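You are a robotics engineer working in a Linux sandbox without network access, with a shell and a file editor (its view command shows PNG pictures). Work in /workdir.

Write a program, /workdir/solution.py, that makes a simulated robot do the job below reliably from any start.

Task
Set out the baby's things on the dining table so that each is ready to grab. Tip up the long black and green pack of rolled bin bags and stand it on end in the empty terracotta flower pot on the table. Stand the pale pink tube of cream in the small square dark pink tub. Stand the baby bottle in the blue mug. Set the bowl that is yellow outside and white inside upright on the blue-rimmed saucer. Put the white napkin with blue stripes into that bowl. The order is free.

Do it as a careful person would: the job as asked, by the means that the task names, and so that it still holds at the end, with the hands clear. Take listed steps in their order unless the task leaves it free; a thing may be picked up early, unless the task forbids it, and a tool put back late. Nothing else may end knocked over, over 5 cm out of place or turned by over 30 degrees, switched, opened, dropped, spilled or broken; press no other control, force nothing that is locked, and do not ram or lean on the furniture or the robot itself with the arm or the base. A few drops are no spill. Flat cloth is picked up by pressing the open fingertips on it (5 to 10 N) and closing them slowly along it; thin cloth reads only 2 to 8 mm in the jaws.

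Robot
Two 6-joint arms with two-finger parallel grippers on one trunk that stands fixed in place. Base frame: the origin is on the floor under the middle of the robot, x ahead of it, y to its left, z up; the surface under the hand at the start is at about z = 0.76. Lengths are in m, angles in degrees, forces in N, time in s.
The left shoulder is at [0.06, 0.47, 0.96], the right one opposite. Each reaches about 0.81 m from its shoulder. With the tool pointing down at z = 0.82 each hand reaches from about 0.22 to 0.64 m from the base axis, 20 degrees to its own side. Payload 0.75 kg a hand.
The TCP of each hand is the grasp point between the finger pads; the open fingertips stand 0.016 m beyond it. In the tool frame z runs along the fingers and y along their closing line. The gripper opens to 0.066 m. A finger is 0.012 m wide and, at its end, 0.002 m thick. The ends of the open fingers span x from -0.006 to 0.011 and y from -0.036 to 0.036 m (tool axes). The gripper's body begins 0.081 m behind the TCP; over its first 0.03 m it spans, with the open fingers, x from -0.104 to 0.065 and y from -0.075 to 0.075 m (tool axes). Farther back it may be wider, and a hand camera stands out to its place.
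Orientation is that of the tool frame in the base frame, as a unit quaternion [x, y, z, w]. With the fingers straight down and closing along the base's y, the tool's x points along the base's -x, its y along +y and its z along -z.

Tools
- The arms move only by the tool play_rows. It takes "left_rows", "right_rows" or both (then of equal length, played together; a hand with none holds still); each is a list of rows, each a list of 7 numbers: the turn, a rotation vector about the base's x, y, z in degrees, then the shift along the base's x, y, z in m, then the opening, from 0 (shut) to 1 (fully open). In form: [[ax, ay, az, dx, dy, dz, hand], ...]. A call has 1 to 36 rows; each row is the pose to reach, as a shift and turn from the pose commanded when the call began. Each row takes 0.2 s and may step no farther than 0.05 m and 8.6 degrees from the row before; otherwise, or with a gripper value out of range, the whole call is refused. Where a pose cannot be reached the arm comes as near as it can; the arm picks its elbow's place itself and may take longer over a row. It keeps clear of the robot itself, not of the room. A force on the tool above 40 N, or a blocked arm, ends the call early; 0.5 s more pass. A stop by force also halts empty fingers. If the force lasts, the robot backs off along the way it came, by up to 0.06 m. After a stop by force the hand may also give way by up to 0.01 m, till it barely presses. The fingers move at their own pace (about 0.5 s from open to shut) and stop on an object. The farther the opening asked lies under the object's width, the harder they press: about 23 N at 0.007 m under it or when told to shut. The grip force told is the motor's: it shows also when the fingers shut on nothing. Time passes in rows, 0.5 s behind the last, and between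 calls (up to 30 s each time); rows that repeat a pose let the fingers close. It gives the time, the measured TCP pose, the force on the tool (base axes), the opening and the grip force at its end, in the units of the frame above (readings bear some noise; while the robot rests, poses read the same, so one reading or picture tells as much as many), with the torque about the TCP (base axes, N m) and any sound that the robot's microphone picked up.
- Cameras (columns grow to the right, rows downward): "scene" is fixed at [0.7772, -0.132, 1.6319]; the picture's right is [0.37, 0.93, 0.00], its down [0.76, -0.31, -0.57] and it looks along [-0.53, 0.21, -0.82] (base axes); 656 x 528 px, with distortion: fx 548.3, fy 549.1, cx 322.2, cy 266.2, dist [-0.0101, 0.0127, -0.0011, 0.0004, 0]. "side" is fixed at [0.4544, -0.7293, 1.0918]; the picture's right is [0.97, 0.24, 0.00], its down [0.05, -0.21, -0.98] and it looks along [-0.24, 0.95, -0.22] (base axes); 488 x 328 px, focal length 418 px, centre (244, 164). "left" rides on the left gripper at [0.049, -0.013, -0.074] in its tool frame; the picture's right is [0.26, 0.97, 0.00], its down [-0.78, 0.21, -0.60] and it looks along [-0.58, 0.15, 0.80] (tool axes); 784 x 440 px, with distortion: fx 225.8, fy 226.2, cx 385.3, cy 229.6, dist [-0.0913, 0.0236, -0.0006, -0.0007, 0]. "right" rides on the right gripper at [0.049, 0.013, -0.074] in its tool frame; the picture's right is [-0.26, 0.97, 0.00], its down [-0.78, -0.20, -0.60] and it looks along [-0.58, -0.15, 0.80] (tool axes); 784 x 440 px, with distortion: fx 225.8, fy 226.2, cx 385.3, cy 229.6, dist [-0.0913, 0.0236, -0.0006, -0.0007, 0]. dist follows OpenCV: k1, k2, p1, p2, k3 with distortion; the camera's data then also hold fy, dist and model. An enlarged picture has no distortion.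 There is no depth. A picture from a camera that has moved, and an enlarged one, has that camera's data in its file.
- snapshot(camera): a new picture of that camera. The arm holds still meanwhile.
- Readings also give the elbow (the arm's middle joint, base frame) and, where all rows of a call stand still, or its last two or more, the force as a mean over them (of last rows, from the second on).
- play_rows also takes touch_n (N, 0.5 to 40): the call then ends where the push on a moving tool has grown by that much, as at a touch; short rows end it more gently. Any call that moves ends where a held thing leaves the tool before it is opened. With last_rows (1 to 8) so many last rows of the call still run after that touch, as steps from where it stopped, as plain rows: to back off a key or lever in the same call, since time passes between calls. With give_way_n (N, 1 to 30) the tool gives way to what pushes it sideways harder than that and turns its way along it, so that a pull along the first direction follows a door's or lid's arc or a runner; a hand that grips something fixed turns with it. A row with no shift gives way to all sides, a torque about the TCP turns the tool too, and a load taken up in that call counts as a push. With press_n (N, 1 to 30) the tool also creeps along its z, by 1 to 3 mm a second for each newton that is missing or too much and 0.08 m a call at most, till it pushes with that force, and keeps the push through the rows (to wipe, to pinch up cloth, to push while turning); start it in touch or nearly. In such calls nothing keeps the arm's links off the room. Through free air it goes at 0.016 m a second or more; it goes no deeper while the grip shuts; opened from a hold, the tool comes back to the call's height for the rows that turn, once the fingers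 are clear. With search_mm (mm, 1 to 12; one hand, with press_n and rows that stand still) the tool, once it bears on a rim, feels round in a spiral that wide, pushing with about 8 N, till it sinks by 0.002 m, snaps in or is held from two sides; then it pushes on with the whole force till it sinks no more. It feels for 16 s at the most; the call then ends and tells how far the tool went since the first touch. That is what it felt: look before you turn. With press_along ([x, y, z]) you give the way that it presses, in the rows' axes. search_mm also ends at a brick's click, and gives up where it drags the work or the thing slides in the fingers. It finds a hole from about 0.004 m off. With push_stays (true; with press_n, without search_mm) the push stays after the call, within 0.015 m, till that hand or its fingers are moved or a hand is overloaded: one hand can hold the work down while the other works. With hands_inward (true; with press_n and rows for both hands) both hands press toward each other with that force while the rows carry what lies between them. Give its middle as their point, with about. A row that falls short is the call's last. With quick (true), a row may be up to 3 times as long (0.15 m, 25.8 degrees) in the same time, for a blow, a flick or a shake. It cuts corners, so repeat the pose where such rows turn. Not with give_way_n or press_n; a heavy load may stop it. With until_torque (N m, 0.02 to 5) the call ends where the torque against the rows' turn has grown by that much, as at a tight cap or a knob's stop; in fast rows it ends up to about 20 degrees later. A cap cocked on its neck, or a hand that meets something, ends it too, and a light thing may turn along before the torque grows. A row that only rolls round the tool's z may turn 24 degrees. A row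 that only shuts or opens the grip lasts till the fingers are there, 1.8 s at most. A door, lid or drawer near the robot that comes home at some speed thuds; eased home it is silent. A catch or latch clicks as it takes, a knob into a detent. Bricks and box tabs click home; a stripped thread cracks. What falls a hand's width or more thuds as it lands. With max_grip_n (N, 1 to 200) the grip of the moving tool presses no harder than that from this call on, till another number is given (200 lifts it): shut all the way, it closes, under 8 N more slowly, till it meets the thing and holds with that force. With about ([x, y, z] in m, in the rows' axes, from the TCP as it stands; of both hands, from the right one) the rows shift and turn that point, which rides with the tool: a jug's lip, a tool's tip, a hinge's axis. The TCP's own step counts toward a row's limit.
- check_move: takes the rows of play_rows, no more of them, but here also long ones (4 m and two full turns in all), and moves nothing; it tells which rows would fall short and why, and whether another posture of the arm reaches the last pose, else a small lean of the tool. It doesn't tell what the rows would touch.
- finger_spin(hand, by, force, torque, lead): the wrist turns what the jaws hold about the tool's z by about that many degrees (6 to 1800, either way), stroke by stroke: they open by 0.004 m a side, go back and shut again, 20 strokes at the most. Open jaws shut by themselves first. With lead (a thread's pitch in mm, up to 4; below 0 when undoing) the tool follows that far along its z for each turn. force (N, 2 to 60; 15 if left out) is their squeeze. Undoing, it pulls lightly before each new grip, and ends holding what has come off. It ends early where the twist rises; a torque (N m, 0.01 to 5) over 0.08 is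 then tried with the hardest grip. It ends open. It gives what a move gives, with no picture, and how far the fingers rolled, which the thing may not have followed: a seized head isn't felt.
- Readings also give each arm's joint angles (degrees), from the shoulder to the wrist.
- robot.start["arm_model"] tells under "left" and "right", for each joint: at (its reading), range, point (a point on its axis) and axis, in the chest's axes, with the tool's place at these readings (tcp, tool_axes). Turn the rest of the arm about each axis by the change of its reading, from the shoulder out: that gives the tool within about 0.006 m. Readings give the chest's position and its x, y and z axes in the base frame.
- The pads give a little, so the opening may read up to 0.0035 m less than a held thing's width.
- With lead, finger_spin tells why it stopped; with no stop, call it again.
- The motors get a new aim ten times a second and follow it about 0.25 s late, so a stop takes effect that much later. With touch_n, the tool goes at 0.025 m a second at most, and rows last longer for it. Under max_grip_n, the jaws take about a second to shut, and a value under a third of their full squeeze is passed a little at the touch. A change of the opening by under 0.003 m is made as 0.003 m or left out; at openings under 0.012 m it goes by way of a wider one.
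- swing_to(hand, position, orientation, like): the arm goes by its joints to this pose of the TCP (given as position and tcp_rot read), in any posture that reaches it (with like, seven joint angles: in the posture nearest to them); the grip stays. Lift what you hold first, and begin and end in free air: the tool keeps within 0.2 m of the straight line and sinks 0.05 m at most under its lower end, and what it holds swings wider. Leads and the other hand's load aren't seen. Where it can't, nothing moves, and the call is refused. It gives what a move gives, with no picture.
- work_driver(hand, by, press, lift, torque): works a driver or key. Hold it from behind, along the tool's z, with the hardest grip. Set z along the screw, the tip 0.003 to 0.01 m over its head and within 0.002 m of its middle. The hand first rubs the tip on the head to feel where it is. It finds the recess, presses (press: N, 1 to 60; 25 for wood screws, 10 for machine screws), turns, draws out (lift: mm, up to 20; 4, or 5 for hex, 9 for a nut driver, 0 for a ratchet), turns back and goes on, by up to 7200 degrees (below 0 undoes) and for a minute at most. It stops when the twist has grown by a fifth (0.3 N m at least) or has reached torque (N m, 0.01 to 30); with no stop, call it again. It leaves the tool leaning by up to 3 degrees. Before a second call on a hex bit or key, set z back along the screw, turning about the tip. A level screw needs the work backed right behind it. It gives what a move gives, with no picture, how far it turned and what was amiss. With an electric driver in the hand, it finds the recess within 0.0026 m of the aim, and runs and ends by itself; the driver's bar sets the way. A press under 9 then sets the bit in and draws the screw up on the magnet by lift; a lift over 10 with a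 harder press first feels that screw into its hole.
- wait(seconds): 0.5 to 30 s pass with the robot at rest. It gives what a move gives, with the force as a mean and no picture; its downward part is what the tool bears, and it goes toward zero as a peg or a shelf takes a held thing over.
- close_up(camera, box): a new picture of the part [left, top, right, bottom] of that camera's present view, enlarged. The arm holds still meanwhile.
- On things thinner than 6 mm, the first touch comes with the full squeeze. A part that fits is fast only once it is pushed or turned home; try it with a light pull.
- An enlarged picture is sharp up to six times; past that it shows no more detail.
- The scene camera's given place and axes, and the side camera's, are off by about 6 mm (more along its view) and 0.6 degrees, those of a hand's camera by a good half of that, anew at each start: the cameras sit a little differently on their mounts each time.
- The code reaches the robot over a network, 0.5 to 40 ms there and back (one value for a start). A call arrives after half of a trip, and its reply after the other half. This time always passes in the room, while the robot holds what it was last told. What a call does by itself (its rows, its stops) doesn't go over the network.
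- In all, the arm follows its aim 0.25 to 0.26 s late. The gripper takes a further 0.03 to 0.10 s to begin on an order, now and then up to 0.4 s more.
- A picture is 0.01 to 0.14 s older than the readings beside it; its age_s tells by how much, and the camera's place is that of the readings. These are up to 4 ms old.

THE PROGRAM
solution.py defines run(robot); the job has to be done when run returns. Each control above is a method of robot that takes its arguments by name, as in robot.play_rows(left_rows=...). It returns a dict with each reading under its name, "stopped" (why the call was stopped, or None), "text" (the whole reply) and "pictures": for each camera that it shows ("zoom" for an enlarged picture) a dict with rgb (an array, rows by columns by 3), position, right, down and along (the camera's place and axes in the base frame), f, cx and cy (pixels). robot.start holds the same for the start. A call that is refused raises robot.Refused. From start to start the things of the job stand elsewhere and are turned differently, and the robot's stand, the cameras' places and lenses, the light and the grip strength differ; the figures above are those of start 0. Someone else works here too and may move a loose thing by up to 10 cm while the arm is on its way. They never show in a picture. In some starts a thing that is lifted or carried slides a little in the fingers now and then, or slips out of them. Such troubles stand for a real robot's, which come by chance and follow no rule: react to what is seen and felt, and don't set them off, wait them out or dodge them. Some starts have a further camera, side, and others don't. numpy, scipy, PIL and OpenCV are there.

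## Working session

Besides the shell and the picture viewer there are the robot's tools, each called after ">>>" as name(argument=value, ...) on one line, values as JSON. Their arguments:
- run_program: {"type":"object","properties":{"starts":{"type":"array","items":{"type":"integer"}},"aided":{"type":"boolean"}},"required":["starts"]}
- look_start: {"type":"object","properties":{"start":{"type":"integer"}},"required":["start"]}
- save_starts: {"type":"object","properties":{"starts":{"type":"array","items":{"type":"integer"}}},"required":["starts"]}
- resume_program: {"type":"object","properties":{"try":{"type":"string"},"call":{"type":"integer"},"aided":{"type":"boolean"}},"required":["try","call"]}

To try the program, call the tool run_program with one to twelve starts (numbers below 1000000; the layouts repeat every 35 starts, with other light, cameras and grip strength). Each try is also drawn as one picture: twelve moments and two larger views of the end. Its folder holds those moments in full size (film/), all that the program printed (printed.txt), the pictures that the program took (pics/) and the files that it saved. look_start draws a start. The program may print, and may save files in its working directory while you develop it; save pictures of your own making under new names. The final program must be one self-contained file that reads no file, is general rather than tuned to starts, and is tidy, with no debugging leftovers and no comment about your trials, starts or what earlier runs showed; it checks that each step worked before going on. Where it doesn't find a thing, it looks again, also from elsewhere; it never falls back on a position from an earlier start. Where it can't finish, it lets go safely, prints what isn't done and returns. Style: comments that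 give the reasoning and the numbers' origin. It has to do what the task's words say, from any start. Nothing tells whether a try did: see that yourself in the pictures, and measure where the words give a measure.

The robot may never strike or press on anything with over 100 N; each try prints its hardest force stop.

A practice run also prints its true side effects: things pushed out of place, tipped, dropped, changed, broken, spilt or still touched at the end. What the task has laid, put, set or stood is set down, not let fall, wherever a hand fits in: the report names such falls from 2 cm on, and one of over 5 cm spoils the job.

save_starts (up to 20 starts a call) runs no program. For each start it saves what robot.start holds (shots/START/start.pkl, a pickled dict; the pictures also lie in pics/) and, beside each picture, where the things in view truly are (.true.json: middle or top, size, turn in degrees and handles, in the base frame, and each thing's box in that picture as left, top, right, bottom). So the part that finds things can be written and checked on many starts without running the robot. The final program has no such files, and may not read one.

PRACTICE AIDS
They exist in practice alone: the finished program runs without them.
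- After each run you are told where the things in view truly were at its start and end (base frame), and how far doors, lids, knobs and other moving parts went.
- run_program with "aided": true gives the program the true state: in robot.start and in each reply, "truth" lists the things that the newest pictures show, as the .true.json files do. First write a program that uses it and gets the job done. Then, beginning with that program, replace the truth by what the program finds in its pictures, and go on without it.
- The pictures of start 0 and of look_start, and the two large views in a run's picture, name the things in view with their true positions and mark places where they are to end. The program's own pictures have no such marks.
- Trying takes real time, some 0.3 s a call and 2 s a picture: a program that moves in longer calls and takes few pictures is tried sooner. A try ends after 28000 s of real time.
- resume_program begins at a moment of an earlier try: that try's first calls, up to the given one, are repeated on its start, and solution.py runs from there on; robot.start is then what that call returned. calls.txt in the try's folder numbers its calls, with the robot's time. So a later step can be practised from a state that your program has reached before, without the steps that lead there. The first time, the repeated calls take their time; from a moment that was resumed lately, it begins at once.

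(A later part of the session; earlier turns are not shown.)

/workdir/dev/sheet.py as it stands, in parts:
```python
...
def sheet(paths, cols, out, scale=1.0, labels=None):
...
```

View /workdir/view/z.jpg

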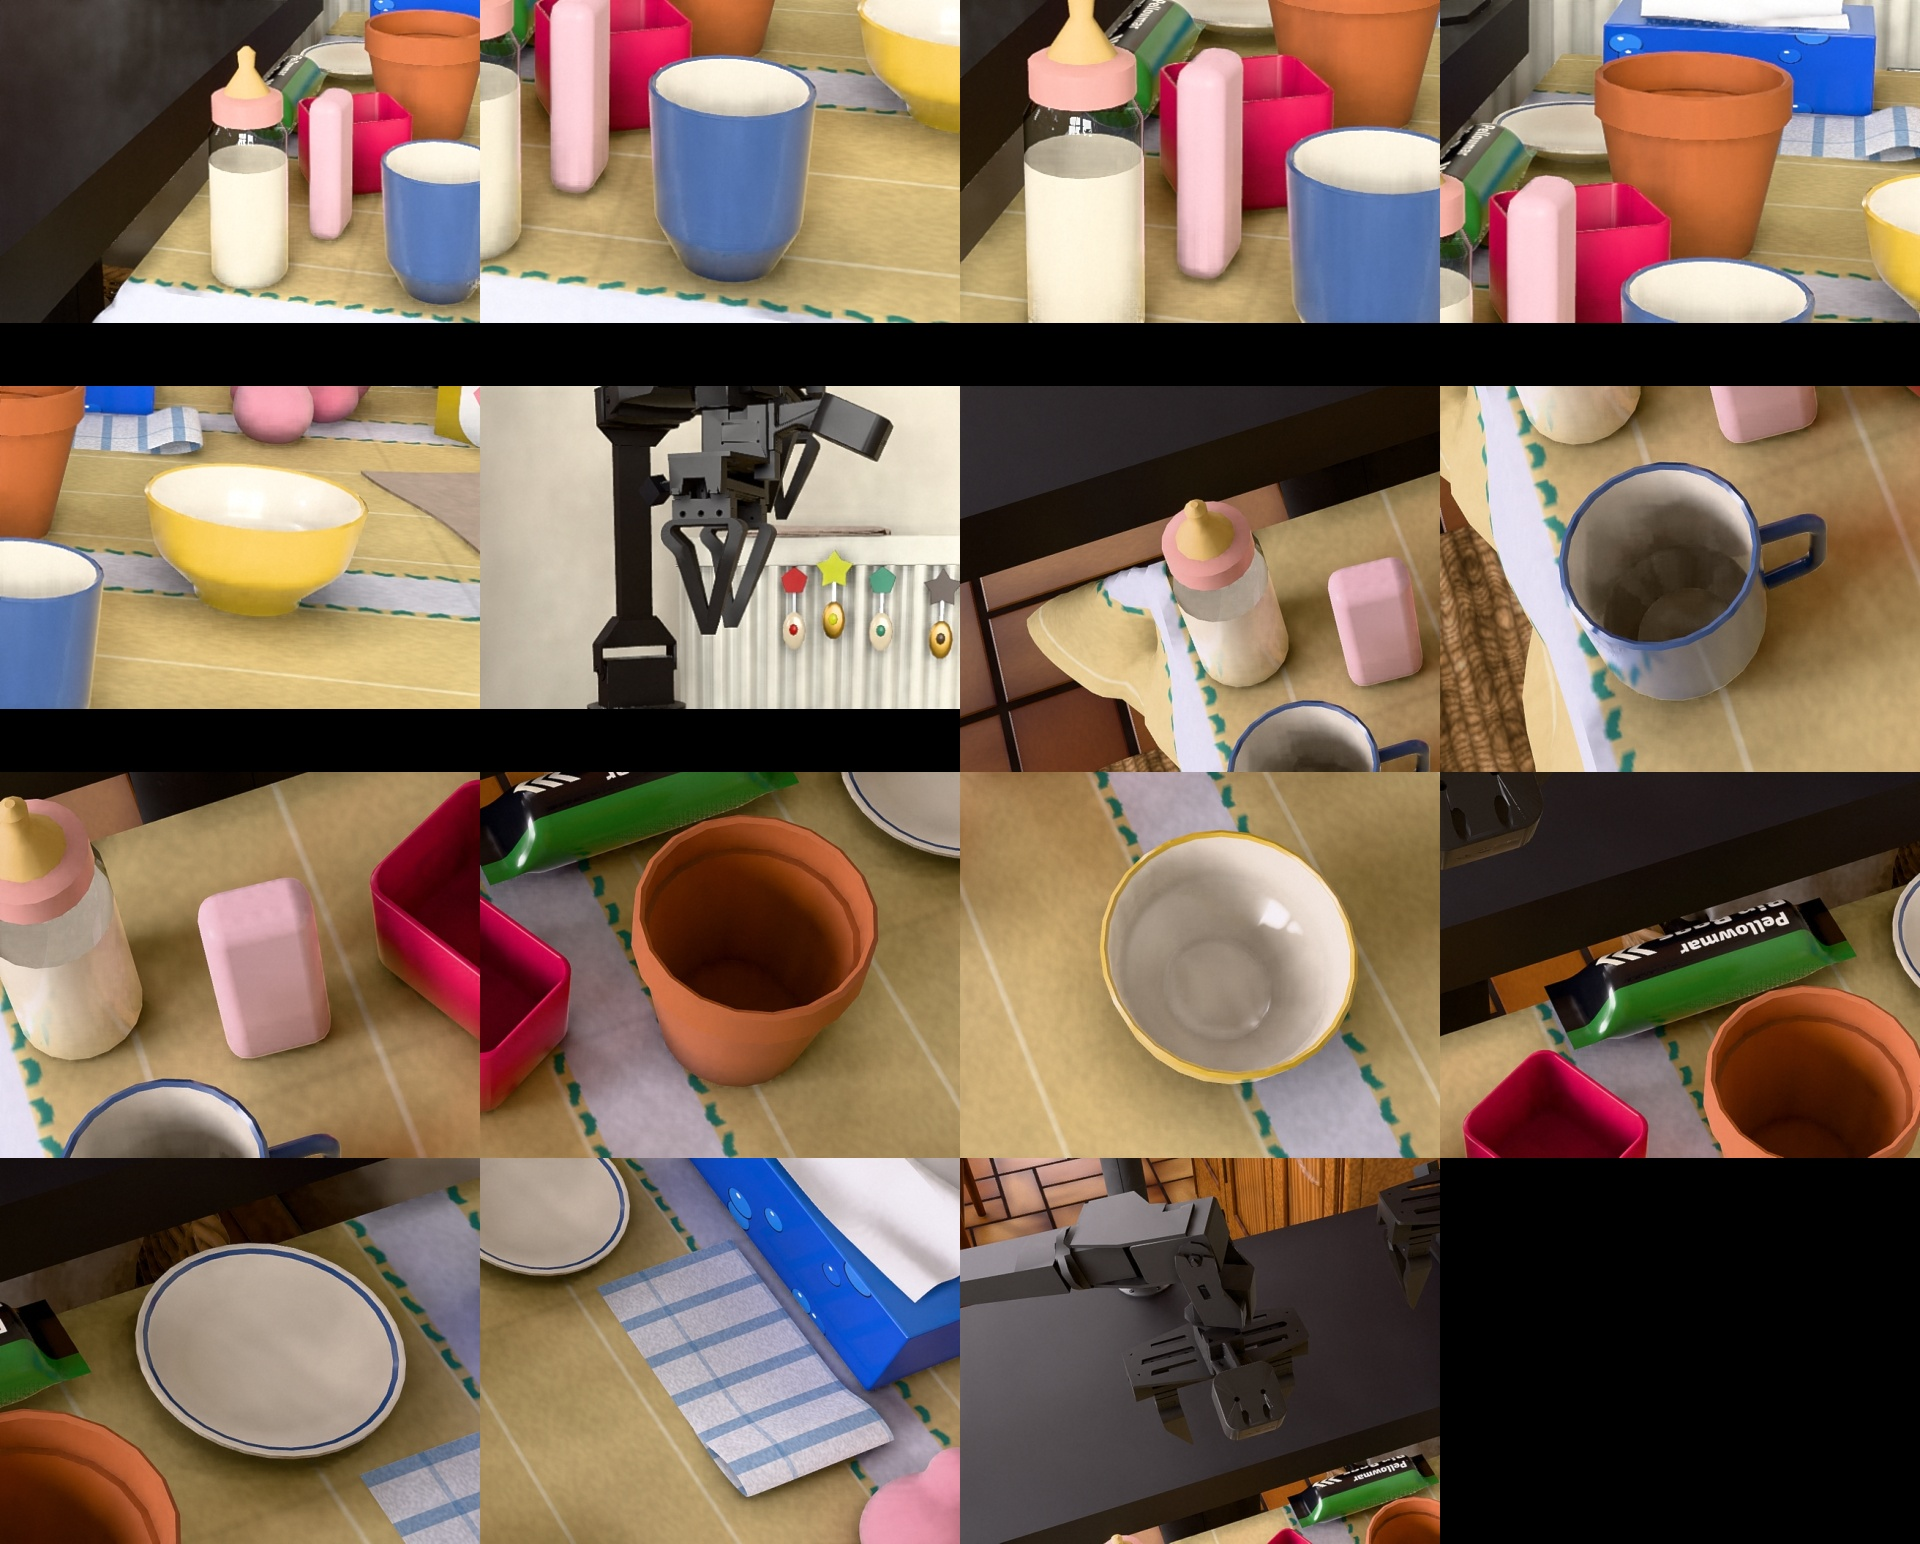

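```bash
cd /workdir; cat > dev/geo.py <<'E'
import numpy as np, json, pickle, cv2
from scipy.spatial.transform import Rotation as Rot
from scipy.optimize import least_squares
def cam_of(p):
    R=np.array([p['right'],p['down'],p['along']],float).T
    U,_,Vt=np.linalg.svd(R); R=U@Vt
    return dict(R=R,p=np.array(p['position'],float),f=p['f'],fy=p.get('fy',p['f']),cx=p['cx'],cy=p['cy'],dist=np.array(p.get('dist',[0]*5),float))
def moved(c,x):
    c=dict(c); c['R']=Rot.from_rotvec(x[:3]).as_matrix()@c['R']; c['p']=c['p']+x[3:6]; return c
def project(c,X):
    P=(np.asarray(X)-c['p'])@c['R']
    x=P[...,0]/P[...,2]; y=P[...,1]/P[...,2]
    k1,k2,p1,p2,k3=c['dist']; r2=x*x+y*y
    g=1+r2*(k1+r2*(k2+r2*k3))
    return np.stack([c['cx']+c['f']*(x*g+2*p1*x*y+p2*(r2+2*x*x)),c['cy']+c['fy']*(y*g+p1*(r2+2*y*y)+2*p2*x*y)],-1)
def corners(t):
    s=np.array(t['size'])/2
    C=np.array([[a,b,c] for a in(-1,1) for b in(-1,1) for c in(-1,1)])*s
    return Rot.from_euler('z',t['yaw'],degrees=True).apply(C)+t['centre']
def box_res(c,things,shape,skip=('roll of bin bags',)):
    r=[]
    for t in things:
        if 'box' in t and 'size' in t and 'centre' in t and t['tilt']==0 and t['name'] not in skip:
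            if (((corners(t)-c['p'])@c['R'])[:,2]<0.02).any(): r+= [0]*4; continue
            uv=project(c,corners(t)); b=np.r_[uv.min(0),uv.max(0)]
            B=np.array(t['box'],float)
            ok=np.array([B[0]>0,B[1]>0,B[2]<shape[1]-1,B[3]<shape[0]-1])
            r+=list((b-B)*ok)
    return np.array(r)
def true_cam(p,things,shape):
    c=cam_of(p)
    o=least_squares(lambda x:np.r_[box_res(moved(c,x),things,shape),x[:3]/0.3,x[3:]/0.05],np.zeros(6),loss='soft_l1',x_scale=[.01]*3+[.003]*3)
    return moved(c,o.x),o.x,o.fun[:-6]
E
python3 -c "
import sys; sys.path.insert(0,'dev')
from geo import *
np.set_printoptions(precision=1,suppress=True,linewidth=200)
for i in range(10):
    d=pickle.load(open(f'shots/{i}/start.pkl','rb'))
    for cam in ['scene','left','right']:
        t=json.load(open(f'shots/{i}/pics/000_{cam}.true.json'))['things']
        p=d['pictures'][cam]
        c,x,r=true_cam(p,t,p['rgb'].shape)
        print(i,cam,np.degrees(x[:3]),x[3:]*1000,'n',(r!=0).sum(),'rms %.2f'%np.sqrt((r[r!=0]**2).mean()), 'mean',r.reshape(-1,4).mean(0))
"
```

```text
0 scene [-1.4 -5.5  1.4] [-52.4  10.5 119.1] n 28 rms 8.52 mean [-6.5 -4.   2.9  5.8]
0 left [-3.5  0.6 -2.5] [-6.6 14.  31.9] n 28 rms 9.00 mean [-7.  -6.8  4.9  1.5]
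0 right [-6.7  3.7 -1.7] [21.8 50.2 29.9] n 26 rms 11.45 mean [-5.2 -4.8  8.5  6.3]
1 scene [-2.8 11.7 -1. ] [ 179.8   23.2 -120.4] n 28 rms 11.55 mean [-5.3 -7.3  5.8  5.8]
1 left [ 6.  -7.2  1. ] [-86.8 -20.5 122.4] n 21 rms 24.19 mean [-11.1  -3.4   0.7   1.9]
1 right [ 0.1  0.8 -0.1] [ 0.6 10.7 37.9] n 26 rms 11.21 mean [-8.7 -5.2  4.7  3.8]
2 scene [ -3.9 -11.1  -1.6] [-115.7   19.9  187.3] n 28 rms 9.68 mean [-6.2 -5.9  4.5  4.6]
2 left [ 6.6 -0.  -0.7] [-12.9 -37.5  29.5] n 26 rms 12.65 mean [ -7.6 -10.    5.5   6.1]
2 right [-1.9  5.2 -1.1] [14.6 13.4 38.8] n 20 rms 20.78 mean [-17.8  -4.5   4.1   6.1]
3 scene [-0.6  9.6 -2.9] [179.6  -7.  -80.6] n 30 rms 12.85 mean [-5.3 -9.5  8.3  6.2]
3 left [ 2.9 -5.4  4.2] [-23.5 -28.1  13.3] n 22 rms 10.73 mean [-4.7 -4.7  1.8  2.9]
3 right [-2.8  8.2 -3. ] [31.1  9.7 55.7] n 29 rms 13.15 mean [-3.5 -6.3  7.4  7.8]
4 scene [ 5. -6. -3.] [ -9.6 -77.9 177.9] n 28 rms 10.85 mean [-4.  -5.   2.4  6.3]
4 left [ 1.8 -8.7  4.9] [-97.4  -9.1   8.8] n 25 rms 13.68 mean [-4.8 -8.2  5.7  5.9]
4 right [-2.3  0.4  0.2] [-10.6  38.9  23.8] n 24 rms 20.26 mean [-10.   -7.1  11.7   7.2]
5 scene [-3.2 -6.3  2.3] [-56.4  56.5  87.1] n 32 rms 5.72 mean [-1.3 -2.   3.5  3.9]
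5 left [ 3.5  1.3 -3.7] [-6.7  8.8 12. ] n 28 rms 14.98 mean [-10.3  -8.    5.4   7.2]
5 right [ 1.5  2.2 -0.5] [ 5.6  9.9 25.8] n 28 rms 10.66 mean [-8.9 -5.8  4.2  5.3]
6 scene [-3.1  0.8  2.9] [78.9 60.8 61.3] n 32 rms 8.57 mean [-5.9 -4.9  4.5  6.6]
6 left [ 1.1 -1.1  2.1] [-1.6  7.4 13.7] n 30 rms 12.27 mean [ -6.3 -11.3   7.1   5.9]
6 right [ 1.3  1.9 -3.3] [17.5  0.1 32. ] n 29 rms 15.29 mean [-8.1 -7.8  8.4  8.4]
7 scene [-4.6  1.   2. ] [69.7 14.6 86.9] n 31 rms 11.63 mean [-8.4 -5.6  5.1  8.5]
7 left [ 0.2 -5.  -1. ] [-20.7   7.5   3.4] n 23 rms 12.93 mean [-4.4 -5.8 10.9  5. ]
7 right [-4.   5.  -0.9] [13.7 16.6 55.4] n 28 rms 13.90 mean [-6.9 -7.3  7.4  7.1]
8 scene [-0.   2.8 -1.1] [93.8 24.6 32. ] n 30 rms 9.99 mean [-5.9 -7.6  7.   6. ]
8 left [-4.5  3.2 -3.1] [19.3 57.6 40.5] n 24 rms 34.07 mean [ 4.  -2.7 30.2 16.5]
8 right [-2.  -4.8 -1.7] [-21.3  45.   28.8] n 27 rms 17.74 mean [-12.5  -9.4   7.3   9.9]
9 scene [-4.9  4.6  1.3] [ 90.9  -5.5 101.2] n 32 rms 9.97 mean [-4.3 -5.1  3.5  5. ]
9 left [ 1.9 -1.7 -0.4] [ -0.6 -20.9  67.5] n 21 rms 49.94 mean [-2.5 -2.5 40.9  9. ]
9 right [-0.9  3.6 -2.8] [10.5  1.4 23.8] n 28 rms 15.66 mean [-6.7 -8.3  6.  11.2]
```

```bash
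cd /workdir; cat > dev/elev.py <<'E'
import sys; sys.path.insert(0,'dev')
from geo import *; from sheet import sheet
def load(path):
    return cam_of(json.load(open(path+'.json'))), cv2.imread(path+'.png')
def elev(path,xy,w,h,k=4,z0=0.76):
    c,im=load(path)
    d=np.r_[np.array(xy)-c['p'][:2],0]; d/=np.linalg.norm(d); r=np.array([d[1],-d[0],0])
    a,b=np.meshgrid(np.arange(-w*k,w*k)/k/1000,np.arange(h*k,-20*k,-1)/k/1000)
    X=np.r_[xy,z0]+a[...,None]*r+b[...,None]*[0,0,1]
    uv=project(c,X).astype(np.float32)
    o=cv2.remap(im,uv[...,0],uv[...,1],cv2.INTER_CUBIC)
    g=o.copy()
    for x in range(-(w//10)*10,w,10): cv2.line(g,((x+w)*k,0),((x+w)*k,o.shape[0]),(0,255,0) if x else (0,0,255),1)
    for z in range(-10,h,10): cv2.line(g,(0,(h-z)*k),(o.shape[1],(h-z)*k),(0,255,0) if z%50 else (0,0,255),1)
    return cv2.addWeighted(o,.65,g,.35,0)
if __name__=='__main__':
    P='runs/003_start0/pics/'
    ims=[elev(P+'001_zoom',[.28,-.149],45,180),elev(P+'002_zoom',[.41,-.138],55,180),elev(P+'004_zoom',[.37,.16],70,180),elev(P+'005_zoom',[.536,.071],75,180)]
    cv2.imwrite('view/e.jpg',np.hstack(ims))
E
python3 dev/elev.py
```

```text
(no output)
```

View /workdir/view/e.jpg

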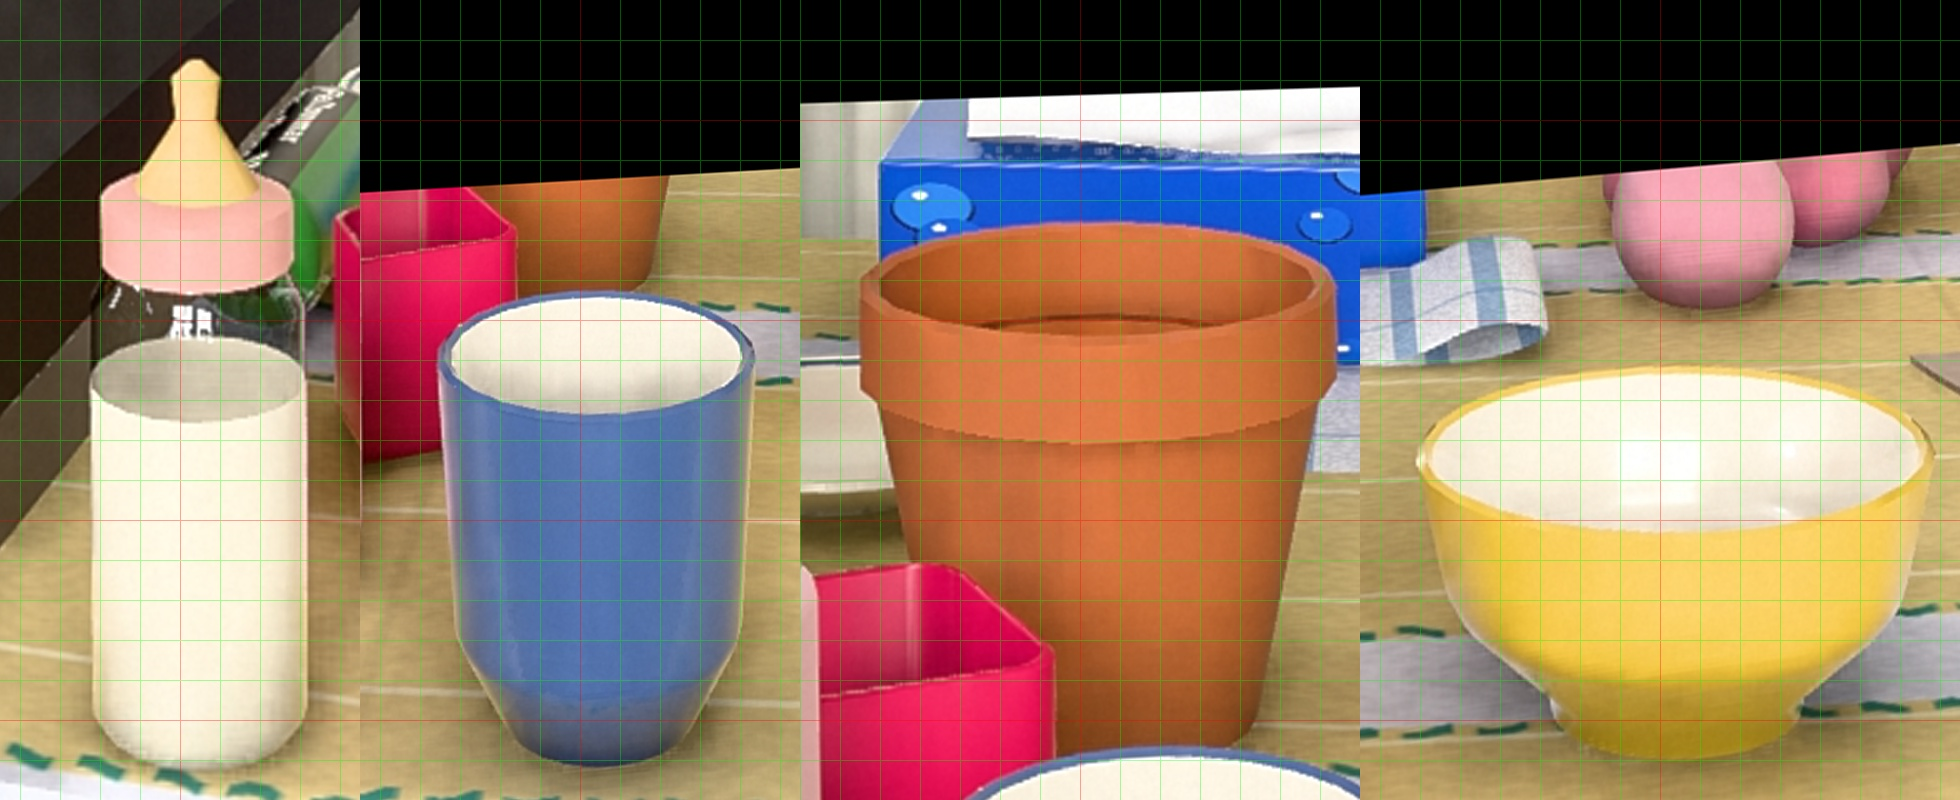

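```bash
cd /workdir; cat > dev/explore_lib.py <<'E'
import numpy as np, pickle, time
from scipy.spatial.transform import Rotation as Rot
DOWN=np.diag([-1.,1,-1])
def ori(psi,th=0,roll=0):
    return (Rot.from_euler('z',psi,degrees=True)*Rot.from_euler('y',-th,degrees=True)).as_matrix()@DOWN@Rot.from_euler('z',roll,degrees=True).as_matrix()
class Arm:
    def __init__(s,robot,side):
        s.r=robot; s.side=side; s.read(robot.start); s.cp=s.p.copy(); s.cR=s.R.copy(); s.g=1.0
    def read(s,o):
        s.o=o; s.p=np.array(o[s.side+'_position']); s.R=Rot.from_quat(o[s.side+'_tcp_rot']).as_matrix()
    def go(s,p,R,g=None,step=0.03,turn=7,**kw):
        if g is not None: s.g=g
        d=np.array(p)-s.cp; w=Rot.from_matrix(R@s.cR.T).as_rotvec(degrees=True)
        n=int(max(1,np.ceil(np.linalg.norm(d)/step),np.ceil(np.linalg.norm(w)/turn)))
        rows=[[*(w*i/n),*(d*i/n),s.g] for i in range(1,n+1)]
        o=s.r.play_rows(**{s.side+'_rows':[[float(v) for v in r] for r in rows]},**kw)
        s.read(o); s.cp=np.array(p,float); s.cR=R
        e=Rot.from_matrix(s.R@R.T).as_rotvec(degrees=True)
        print(s.side,'to',np.round(p,3),'err',np.round((s.p-p)*1000,1),np.round(e,1),o['stopped'],o[s.side+'_joint angles'],o[s.side+'_wrist_force'], [ (k,v) for k,v in o.items() if 'short' in k])
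        return o
E
cat dev/explore_lib.py - > solution.py <<'E'
def proj(p,X):
    d=np.array(X)-p['position']
    z=d@p['along']
    return p['cx']+p['f']*(d@p['right'])/z, p['cy']+p['f']*(d@p['down'])/z, p['f']/z
def run(robot):
    s=robot.start
    T={t['name']:t for t in s['truth'] if 'centre' in t}
    L=Arm(robot,'left'); R=Arm(robot,'right')
    log=[]
    def snap(a,tag,cam=None):
        o=robot.snapshot(camera=cam or a.side)
        p=dict(o['pictures'][cam or a.side])
        log.append(dict(tag=tag,side=a.side,cam=cam or a.side,pic=p,p=a.p,R=a.R,q=a.o[a.side+'_joint angles'],g=a.o[a.side+'_gripper_width']))
    def at(n,dx,dy,z): return np.array([T[n]['centre'][0]+dx,T[n]['centre'][1]+dy,z])
    L.go([0.3,0.4,1.12],ori(0))
    R.go([0.3,-0.15,1.05],ori(0))
    sp=s['pictures'].get('side')
    if sp is not None and abs(sp['position'][0]-0.4544)<1e-3:
        for psi in (0,90):
            R.go([0.42,-0.1,1.02],ori(psi+3))
            u,v,k=proj(sp,R.p+[0,0,.07]); r=.11
            o=robot.close_up(camera='side',box=[int(u-k*r*1.4),int(max(0,v-k*r)),int(u+k*r*1.4),int(v+k*r)])
            log.append(dict(tag='hand%d'%psi,side='right',cam='zoom',pic=o['pictures']['zoom'],p=R.p,R=R.R))
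        R.go([0.3,-0.15,1.05],ori(0))
    for tag,p,o in [('bottle_hi',at('baby bottle',0,0,1.02),ori(30)),('bottle',at('baby bottle',0,0,0.96),ori(30)),('bottle2',at('baby bottle',0,0,0.96),ori(-30)),
                    ('mug',at('tea mug',0,0,1.0),ori(30)),('tub',at('sponge caddy',0,0,0.97),ori(30)),('tube',at('hand cream tube',0,0,0.97),ori(90)),('bottle_again',at('baby bottle',0,0,0.96),ori(30))]:
        R.go(p,o); snap(R,tag)
    R.go([0.3,-0.15,1.1],ori(30)); R.go([0.3,-0.4,1.1],ori(30))
    snap(R,'scene','scene')
    for tag,p,o in [('napkin_hi',at('napkin',0,0,1.0),ori(0)),('napkin',at('napkin',0,0,0.88),ori(0)),('saucer',at('saucer',0,0,0.95),ori(-40)),
                    ('pack_hi',at('roll of bin bags',0,0.02,1.0),ori(-90)),('pack',at('roll of bin bags',0,0.02,0.93),ori(-90,20)),('pot',at('flower pot',0,0,1.02),ori(-45)),
                    ('bowl_hi',at('breakfast bowl',-0.045,0.045,0.98),ori(-42,25)),('bowl',at('breakfast bowl',-0.045,0.045,0.9),ori(-42,25)),('pot_again',at('flower pot',0,0,1.02),ori(-45))]:
        L.go(p,o); snap(L,tag)
    pickle.dump(dict(log=log,truth=s['truth'],start={k:v for k,v in s.items() if k!='truth'}),open('log.pkl','wb'))
E
```

```text
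(no output)
```

>>> run_program(starts=[0,9,17], aided=true)

```text
start 0: the program ran to its end; ended at 45 s after 42 calls; force stops 0; side effects: none; picture: runs/004_start0/film.png
truly, at the start (base frame, m): roll of bin bags middle [0.229, 0.16, 0.786], turned -90.0 degrees; flower pot top [0.37, 0.16, 0.767], turned -90.0 degrees; hand cream tube middle [0.323, -0.073, 0.815], turned -96.0 degrees; pink caddy top [0.323, 0.027, 0.764], turned 118.0 degrees; baby bottle middle [0.28, -0.149, 0.842], turned 12.0 degrees; tea mug top [0.41, -0.138, 0.765], turned 89.0 degrees; breakfast bowl middle [0.536, 0.071, 0.793], turned -9.0 degrees; saucer middle [0.27, 0.35, 0.769], turned -90.0 degrees; napkin middle [0.431, 0.421, 0.762], its own corners [[0.347, 0.47, 0.76], [0.347, 0.47, 0.761], [0.346, 0.469, 0.761], [0.347, 0.47, 0.761]], 28% lying open; sponge caddy middle [0.323, 0.027, 0.792], turned 118.0 degrees; tea mug middle [0.41, -0.124, 0.805], turned 89.0 degrees; flower pot middle [0.37, 0.16, 0.814], turned -90.0 degrees
truly, at the end (base frame, m): roll of bin bags middle [0.229, 0.16, 0.786], turned -90.0 degrees; flower pot top [0.37, 0.16, 0.767], turned -90.0 degrees; hand cream tube middle [0.323, -0.073, 0.815], turned -96.0 degrees; pink caddy top [0.323, 0.027, 0.764], turned 118.0 degrees; baby bottle middle [0.28, -0.149, 0.842], turned 12.0 degrees; tea mug top [0.41, -0.138, 0.765], turned 89.0 degrees; breakfast bowl middle [0.536, 0.071, 0.793], turned -9.0 degrees; saucer middle [0.27, 0.35, 0.769], turned -90.0 degrees; napkin middle [0.431, 0.421, 0.762], its own corners [[0.347, 0.47, 0.76], [0.347, 0.47, 0.761], [0.346, 0.469, 0.761], [0.347, 0.47, 0.761]], 28% lying open; flower pot middle [0.37, 0.16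, 0.814], turned -90.0 degrees; sponge caddy middle [0.323, 0.027, 0.792], turned 118.0 degrees; tea mug middle [0.41, -0.124, 0.805], turned 89.0 degrees; pompom toy middle [0.584, 0.441, 0.79]; tissue middle [0.375, 0.545, 0.837], its own corners [[0.286, 0.588, 0.828], [0.296, 0.481, 0.837], [0.465, 0.503, 0.828], [0.455, 0.608, 0.836]], 84% lying open; tissue box middle [0.375, 0.545, 0.794], turned -90.0 degrees
  1.3 -3.3] [-0.6  0.6  0.5] None [53.0, 8.9, 0.0, 81.3, 0.2, 90.7, 52.5] [11.9, 13.8, 5.4] []
right to [ 0.28  -0.149  1.02 ] err [ 1.9 -0.7 -2.1] [-0.4  1.1 -0.5] None [55.0, 6.8, 0.0, 89.5, 0.6, 84.6, 25.4] [9.6, 13.8, 3.5] []
right to [ 0.28  -0.149  0.96 ] err [ 0.3 -1.3 12. ] [1.  0.3 0.1] None [55.1, 7.1, 0.0, 98.1, 0.9, 74.1, 24.7] [1.3, 1.8, 5.9] []
right to [ 0.28  -0.149  0.96 ] err [-0.5 -2.   7.9] [ 0.2 -0.9  0.1] None [55.8, 7.1, 0.0, 98.8, -0.6, 73.3, 85.8] [-0.8, -1.0, 2.0] []
right to [ 0.41  -0.124  1.   ] err [-2.6 -2.4  4.4] [ 0.8  0.8 -0.2] None [44.2, 26.8, 0.0, 62.5, 1.2, 90.6, 14.4] [-10.3, -9.2, -3.1] []
right to [0.323 0.027 0.97 ] err [-0.1 -3.6  4. ] [0.7 0.5 0. ] None [61.7, 48.2, 0.0, 30.6, 0.9, 100.8, 31.7] [-14.1, -27.3, -8.9] []
right to [ 0.323 -0.073  0.97 ] err [-1.1  0.1 -9.7] [-1.6  2.8 -0.2] None [56.0, 26.8, 0.0, 71.1, 1.4, 85.0, -34.0] [13.4, 19.2, 1.2] []
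right to [ 0.28  -0.149  0.96 ] err [-0.7 -0.5 -2.4] [-0.4  1.6  0.6] None [55.1, 9.2, 0.0, 98.2, 1.1, 74.0, 24.1] [9.2, 13.4, 1.5] []
right to [ 0.3  -0.15  1.1 ] err [-2.6 -2.   5.8] [0.9 0.7 0.1] None [52.7, 8.2, 0.0, 70.8, 1.1, 100.8, 22.8] [-9.9, -13.4, -9.9] []
right to [ 0.3 -0.4  1.1] err [3.4 2.  5.9] [1.  1.  0.2] None [15.5, -18.9, 0.0, 100.7, 1.2, 98.9, -14.5] [12.0, 3.6, 6.2] []
left to [0.431 0.421 1.   ] err [-6.6  1.1  2.1] [-0.3  0.3 -0.1] None [7.3, 2.7, 0.0, 97.9, 0.4, 79.7, 7.1] [-11.6, -0.1, -2.8] []
left to [0.431 0.421 0.88 ] err [-1.8  1.   7.1] [-0.3 -0.3  0. ] None [7.2, 10.8, 0.0, 110.6, 0.5, 58.1, 6.9] [2.4, -1.6, 6.0] []
left to [0.27 0.35 0.95] err [0.6 1.1 0.1] [-0.5  0.8  0.7] None [28.8, -17.6, 0.0, 129.9, 0.8, 68.2, -10.7] [10.8, -4.8, -0.1] []
left to [0.229 0.18  1.   ] err [-1.2  5.8  1.5] [-0.3  1.   0.6] None [58.8, -4.2, 0.0, 106.2, 1.0, 78.3, -30.8] [-4.4, 10.8, -5.2] []
left to [0.229 0.18  0.93 ] err [-2.8  2.3 -3. ] [ 1.   1.6 -0.5] None [52.3, -7.2, 0.0, 127.1, 17.5, 47.3, -48.3] [6.9, -11.7, -1.6] []
left to [0.37 0.16 1.02] err [-5.1  2.2 -0.4] [-0.5  0.6 -0.5] None [44.9, 14.7, 0.0, 78.3, 0.8, 87.0, -0.7] [-11.6, 10.6, -5.0] []
left to [0.491 0.116 0.98 ] err [-5.4  3.8 -2.1] [ 0.1  1.5 -0.4] None [38.6, 23.6, 0.0, 76.1, 2.8, 56.5, -4.8] [-14.5, 9.4, -2.5] []
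left to [0.491 0.116 0.9  ] err [-2.6  2.4  3.7] [-0.5  0.6 -0.3] None [38.5, 27.8, 0.0, 84.3, 3.4, 43.2, -5.7] [1.1, -1.0, 5.2] []
left to [0.37 0.16 1.02] err [ -0.2   2.4 -15. ] [0.7 1.9 0.1] None [44.4, 17.0, 0.0, 77.8, 0.9, 87.1, -0.6] [-0.7, 0.7, -7.2] []

start 9: the program ran to its end; ended at 36 s after 37 calls; force stops 0; side effects: none; picture: runs/004_start9/film.png
truly, at the start (base frame, m): roll of bin bags middle [0.279, 0.16, 0.786], turned -90.0 degrees; flower pot top [0.502, 0.204, 0.767], turned -67.0 degrees; hand cream tube middle [0.343, 0.108, 0.815], turned -178.0 degrees; pink caddy top [0.405, 0.007, 0.764], turned -70.0 degrees; baby bottle middle [0.329, -0.112, 0.842], turned 115.0 degrees; tea mug top [0.419, -0.149, 0.765], turned 91.0 degrees; breakfast bowl middle [0.553, -0.066, 0.793], turned -6.0 degrees; saucer middle [0.314, 0.356, 0.769], turned -90.0 degrees; napkin middle [0.481, 0.421, 0.762], its own corners [[0.397, 0.47, 0.76], [0.397, 0.47, 0.761], [0.396, 0.469, 0.761], [0.397, 0.47, 0.761]], 28% lying open; flower pot middle [0.502, 0.204, 0.814], turned -67.0 degrees; tissue middle [0.425, 0.545, 0.837], its own corners [[0.336, 0.588, 0.828], [0.346, 0.481, 0.837], [0.515, 0.503, 0.828], [0.505, 0.608, 0.836]], 84% lying open; tissue box middle [0.425, 0.545, 0.794], turned -90.0 degrees; sponge caddy middle [0.405, 0.007, 0.792], turned -70.0 degrees; tea mug middle [0.419, -0.135, 0.805], turned 91.0 degrees; pompom toy middle [0.634, 0.441, 0.79]; charm magnet middle [0.47, 0.694, 1.017], turned 0.0 degrees
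truly, at the end (base frame, m): roll of bin bags middle [0.279, 0.16, 0.786], turned -90.0 degrees; flower pot top [0.502, 0.204, 0.767], turned -67.0 degrees; hand cream tube middle [0.343, 0.108, 0.815], turned -178.0 degrees; baby bottle middle [0.329, -0.112, 0.842], turned 115.0 degrees; breakfast bowl middle [0.553, -0.066, 0.793], turned -6.0 degrees; saucer middle [0.314, 0.356, 0.769], turned -90.0 degrees; napkin middle [0.481, 0.421, 0.762], its own corners [[0.397, 0.47, 0.76], [0.397, 0.47, 0.761], [0.396, 0.469, 0.761], [0.397, 0.47, 0.761]], 28% lying open; flower pot middle [0.502, 0.204, 0.814], turned -67.0 degrees; sponge caddy middle [0.405, 0.007, 0.792], turned -70.0 degrees; pompom toy middle [0.634, 0.441, 0.79]; tissue middle [0.425, 0.545, 0.837], its own corners [[0.336, 0.588, 0.828], [0.346, 0.481, 0.837], [0.515, 0.503, 0.828], [0.505, 0.608, 0.836]], 84% lying open; tissue box middle [0.425, 0.545, 0.794], turned -90.0 degrees; tea mug middle [0.419, -0.135, 0.805], turned 91.0 degrees; toy rabbit middle [0.684, 0.571, 0.836]; greeting card middle [0.842, 0.462, 0.827], turned -48.0 degrees; table mat middle [0.87, 0.194, 0.762], its own corners [[0.694, 0.343, 0.762], [0.782, -0.007, 0.762], [1.036, 0.047, 0.762], [0.949, 0.397, 0.762]], 100% lying open
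 15.1, 6.2] []
right to [ 0.329 -0.112  1.02 ] err [-4.  -4.   4.4] [ 0.2  0.5 -0.5] None [52.9, 16.6, 0.0, 74.6, 0.6, 88.9, 23.2] [-10.4, -13.4, -5.7] []
right to [ 0.329 -0.112  0.96 ] err [-1.4 -1.3  9.4] [0.8 0.1 0.3] None [52.9, 18.0, 0.0, 83.0, 0.6, 78.4, 22.5] [2.0, 3.5, 6.6] []
right to [ 0.329 -0.112  0.96 ] err [-0.5 -2.   6.6] [ 0.2 -0.9  0.2] None [53.2, 18.1, 0.0, 83.6, -0.6, 77.7, 83.1] [-0.3, -2.3, 1.6] []
right to [ 0.419 -0.135  1.   ] err [-4.  -1.3  3.3] [ 0.6  0.5 -0.1] None [42.9, 26.5, 0.0, 63.2, 0.9, 90.3, 12.9] [-17.0, -14.8, -8.4] []
right to [0.405 0.007 0.97 ] err [  2.4 -31.1   7.7] [0.5 0.5 0. ] None [51.8, 55.9, 0.0, 14.9, 0.7, 109.2, 22.0] [-7.2, -10.2, -2.1] []
right to [0.343 0.108 0.97 ] err [  60.5 -128.6    7.1] [  0.2   0.7 -57.1] None [52.3, 56.4, 0.0, 14.1, 0.8, 109.5, 19.6] [-5.3, -8.5, -0.4] []
right to [ 0.329 -0.112  0.96 ] err [  57.4 -125.1    2.3] [ -0.7   0.2 -56.2] None [35.5, 10.8, 0.0, 95.1, 0.0, 74.8, 61.7] [14.8, 11.5, 1.9] []
right to [ 0.3  -0.15  1.1 ] err [  60.5 -123.9   -0.8] [ -0.7   0.3 -56.5] None [33.1, 0.9, 0.0, 81.5, 0.0, 98.4, 59.6] [-2.0, -0.4, -8.8] []
right to [ 0.3 -0.4  1.1] err [  58.3 -125.3    9.2] [  0.9   0.2 -56.5] None [-11.1, -10.0, 0.0, 91.7, 0.9, 98.3, 15.5] [-9.9, 1.8, -10.0] []
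left to [0.481 0.421 1.   ] err [-6.2 -0.3  2.5] [ 0.1  0.2 -0.1] None [6.8, 12.1, 0.0, 85.3, -0.1, 82.9, 6.7] [-15.8, 1.3, -5.3] []
left to [0.481 0.421 0.88 ] err [-0.7 -0.3  9.3] [-0.2 -0.8 -0.1] None [6.6, 18.8, 0.0, 98.1, 0.1, 62.4, 6.4] [3.4, -1.6, 6.0] []
left to [0.314 0.356 0.95 ] err [ 1.4  1.4 -0.2] [-0.5  0.7  0.7] None [23.3, -10.4, 0.0, 123.2, 0.8, 67.7, -16.4] [12.8, -5.0, 0.0] []
left to [0.279 0.18  1.   ] err [-1.3  4.4  1.9] [-0.6  0.6  0.6] None [52.2, 1.0, 0.0, 100.0, 0.9, 79.0, -37.4] [-8.9, 11.5, -5.9] []
left to [0.279 0.18  0.93 ] err [-1.7  0.8 -2.7] [ 0.7  1.6 -0.5] None [45.0, -1.1, 0.0, 120.1, 19.4, 50.1, -56.4] [9.9, -11.9, -1.2] []
left to [0.502 0.204 1.02 ] err [-3.7 -0.3 -0.4] [-0.7  0.5 -0.4] None [31.0, 33.9, 0.0, 47.8, 0.8, 98.5, -14.4] [-23.3, 12.4, -9.7] []
left to [ 0.508 -0.021  0.98 ] err [-3.  21.9  0.3] [ 1.5  1.9 -0.5] None [47.0, 57.8, 0.0, 13.7, -1.6, 86.0, 4.2] [-6.2, 7.6, 0.6] []
left to [ 0.508 -0.021  0.9  ] err [ -3.8  22.7 -22.5] [ 2.9  3.2 -0.7] None [47.0, 53.4, 0.0, 41.6, -1.7, 64.4, 4.7] [25.0, -26.3, -0.5] []
left to [0.502 0.204 1.02 ] err [ -1.2  18.2 -16.6] [ 1.7  3.8 -0.2] None [29.2, 35.3, 0.0, 48.6, 0.4, 100.4, -16.0] [-2.8, 0.8, -8.4] []

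start 17: the program ran to its end; ended at 37 s after 37 calls; force stops 0; side effects: none; picture: runs/004_start17/film.png
truly, at the start (base frame, m): roll of bin bags middle [0.229, 0.11, 0.786], turned -90.0 degrees; flower pot top [0.37, 0.11, 0.767], turned -90.0 degrees; hand cream tube middle [0.281, -0.105, 0.815], turned -17.0 degrees; pink caddy top [0.307, -0.036, 0.764], turned 91.0 degrees; baby bottle middle [0.254, -0.207, 0.842], turned 116.0 degrees; tea mug top [0.465, -0.123, 0.765], turned -65.0 degrees; breakfast bowl middle [0.511, 0.017, 0.793], turned -89.0 degrees; saucer middle [0.27, 0.3, 0.769], turned -90.0 degrees; napkin middle [0.431, 0.371, 0.762], its own corners [[0.347, 0.42, 0.76], [0.347, 0.42, 0.761], [0.346, 0.419, 0.761], [0.347, 0.42, 0.761]], 28% lying open; flower pot middle [0.37, 0.11, 0.814], turned -90.0 degrees; sponge caddy middle [0.307, -0.036, 0.792], turned 91.0 degrees; tea mug middle [0.471, -0.136, 0.805], turned -65.0 degrees; tissue middle [0.375, 0.495, 0.837], its own corners [[0.286, 0.538, 0.828], [0.296, 0.431, 0.837], [0.464, 0.453, 0.828], [0.454, 0.558, 0.836]], 84% lying open; tissue box middle [0.375, 0.495, 0.794], turned -90.0 degrees; pompom toy middle [0.584, 0.391, 0.79]
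truly, at the end (base frame, m): roll of bin bags middle [0.229, 0.11, 0.786], turned -90.0 degrees; flower pot top [0.37, 0.11, 0.767], turned -90.0 degrees; hand cream tube middle [0.281, -0.105, 0.815], turned -17.0 degrees; pink caddy top [0.307, -0.036, 0.764], turned 91.0 degrees; baby bottle middle [0.254, -0.207, 0.842], turned 116.0 degrees; tea mug top [0.465, -0.123, 0.765], turned -65.0 degrees; breakfast bowl middle [0.511, 0.017, 0.793], turned -89.0 degrees; saucer middle [0.27, 0.3, 0.769], turned -90.0 degrees; napkin middle [0.431, 0.371, 0.762], its own corners [[0.347, 0.42, 0.76], [0.347, 0.42, 0.761], [0.346, 0.419, 0.761], [0.347, 0.42, 0.761]], 28% lying open; flower pot middle [0.37, 0.11, 0.814], turned -90.0 degrees; sponge caddy middle [0.307, -0.036, 0.792], turned 91.0 degrees; tea mug middle [0.471, -0.136, 0.805], turned -65.0 degrees; pompom toy middle [0.584, 0.391, 0.79]; tissue middle [0.375, 0.495, 0.837], its own corners [[0.286, 0.538, 0.828], [0.296, 0.431, 0.837], [0.464, 0.453, 0.828], [0.454, 0.558, 0.836]], 84% lying open; tissue box middle [0.375, 0.495, 0.794], turned -90.0 degrees
1] [-0.5  0.3  0.1] None [53.0, 9.3, 0.0, 81.3, 0.0, 90.1, 52.8] [11.8, 14.6, 5.4] []
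right to [ 0.254 -0.207  1.02 ] err [2.4 2.  0.1] [-0.1  0.8 -0.5] None [53.1, -4.6, 0.0, 103.0, 0.6, 82.3, 23.3] [9.5, 11.6, 4.1] []
right to [ 0.254 -0.207  0.96 ] err [ 0.4  0.1 10.9] [ 1.3 -0.3 -0.2] None [53.2, -4.1, 0.0, 112.2, 0.6, 70.9, 23.1] [-0.2, 1.3, 6.8] []
right to [ 0.254 -0.207  0.96 ] err [ 0.  -1.3  7.2] [ 0.2 -0.9  0.5] None [53.8, -3.9, 0.0, 112.6, -0.6, 70.5, 83.5] [0.2, -0.9, 4.0] []
right to [ 0.471 -0.136  1.   ] err [-2.4 -1.3  1. ] [ 0.4  0.7 -0.3] None [38.9, 37.7, 0.0, 44.7, 0.8, 97.9, 9.2] [-22.5, -17.7, -10.1] []
right to [ 0.307 -0.036  0.97 ] err [  1.5  -1.3 -13.6] [-1.1  1.5 -0.1] None [59.9, 31.2, 0.0, 64.6, 0.7, 86.0, 29.9] [14.2, 21.9, 3.3] []
right to [ 0.281 -0.105  0.97 ] err [-0.4  1.1 -7.5] [-1.3  2.1 -0.2] None [58.4, 16.7, 0.0, 86.4, 1.1, 79.1, -31.7] [9.9, 17.1, 2.6] []
right to [ 0.254 -0.207  0.96 ] err [-0.6  1.1 -0.5] [-0.   0.9  0.5] None [53.3, -2.3, 0.0, 112.3, 0.8, 70.6, 22.5] [8.6, 12.3, 1.6] []
right to [ 0.3  -0.15  1.1 ] err [-2.4 -0.8  3.3] [0.9 0.2 0.2] None [53.0, 8.1, 0.0, 71.5, 0.8, 99.9, 22.8] [-10.9, -12.9, -11.4] []
right to [ 0.3 -0.4  1.1] err [4.2 3.2 3.7] [1.  0.7 0.1] None [15.8, -18.9, 0.0, 101.1, 1.2, 98.2, -14.2] [11.7, 5.3, 6.4] []
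left to [0.431 0.371 1.   ] err [-5.3  0.6  2.4] [-0.6  0.3  0. ] None [14.7, 4.7, 0.0, 95.3, 0.7, 80.2, 14.6] [-14.7, 3.1, -3.8] []
left to [0.431 0.371 0.88 ] err [ 0.3 -0.5  8.4] [-0.8 -0.6  0. ] None [14.7, 12.5, 0.0, 107.9, 0.7, 58.9, 14.3] [3.1, -2.0, 7.0] []
left to [0.27 0.3  0.95] err [2.4 0.3 1.2] [-0.3  1.1  0.6] None [38.0, -11.8, 0.0, 124.4, 1.0, 68.1, -1.8] [11.3, -8.5, -0.1] []
left to [0.229 0.13  1.   ] err [0.2 4.3 2.7] [-0.3  1.1  0.6] None [62.6, 4.2, 0.0, 95.8, 1.1, 80.2, -26.9] [-6.3, 14.3, -5.5] []
left to [0.229 0.13  0.93 ] err [-0.1  0.3 -3.4] [ 1.1  1.7 -0.8] None [57.5, 0.6, 0.0, 118.0, 15.8, 47.4, -42.3] [8.8, -13.9, -1.0] []
left to [0.37 0.11 1.02] err [-2.8 -0.3  1.1] [-0.6  0.7 -0.4] None [49.2, 23.4, 0.0, 64.9, 0.9, 91.8, 3.7] [-13.5, 16.1, -8.1] []
left to [0.466 0.062 0.98 ] err [-2.2  0.   6. ] [-0.8  0.4 -0.5] None [45.5, 27.3, 0.0, 68.9, -0.7, 58.6, 3.4] [3.3, -2.7, 6.4] []
left to [0.466 0.062 0.9  ] err [-1.1 -0.3  6.1] [-0.9  0.2 -0.5] None [45.4, 31.2, 0.0, 78.2, -0.8, 45.1, 3.6] [2.4, -3.4, 6.4] []
left to [0.37 0.11 1.02] err [  2.8   0.4 -18.2] [ 1.2  2.  -0.1] None [48.7, 25.8, 0.0, 64.7, 0.6, 91.7, 3.6] [-1.4, 1.2, -8.2] []
```

```bash
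cd /workdir; cat > dev/v1.py <<'E'
import sys; sys.path.insert(0,'dev')
from geo import *; from sheet import sheet
D=pickle.load(open('runs/004_start0/log.pkl','rb'))
ims=[]
for e in D['log'][:2]:
    c=cam_of(e['pic']); im=e['pic']['rgb'][...,::-1]
    ax=e['R'][:,0] if e['tag']=='hand0' else e['R'][:,1]
    k=4;w=125;h=190
    a,b=np.meshgrid(np.arange(-w*k,w*k)/k/1000,np.arange(h*k,-35*k,-1)/k/1000)
    X=e['p']+a[...,None]*ax-b[...,None]*e['R'][:,2]
    uv=project(c,X).astype(np.float32)
    o=cv2.remap(np.ascontiguousarray(im),uv[...,0],uv[...,1],cv2.INTER_CUBIC)
    o=(255*(o/255.)**0.55).astype(np.uint8)
    g=o.copy()
    for x in range(-(w//10)*10,w,10): cv2.line(g,((x+w)*k,0),((x+w)*k,o.shape[0]),(0,255,0) if x%50 else (0,0,255),1)
    for z in range(-30,h,10): cv2.line(g,(0,(h-z)*k),(o.shape[1],(h-z)*k),(0,255,0) if z%50 else (0,0,255),1)
    ims.append(cv2.addWeighted(o,.65,g,.35,0))
cv2.imwrite('view/e.jpg',np.hstack(ims))
L=[e for e in D['log'] if e['cam'] in('left','right')]
sheet([e['pic']['rgb'][...,::-1] for e in L],4,'view/h.jpg',0.62,[e['tag'] for e in L])
E
python3 dev/v1.py
```

```text
(no output)
```

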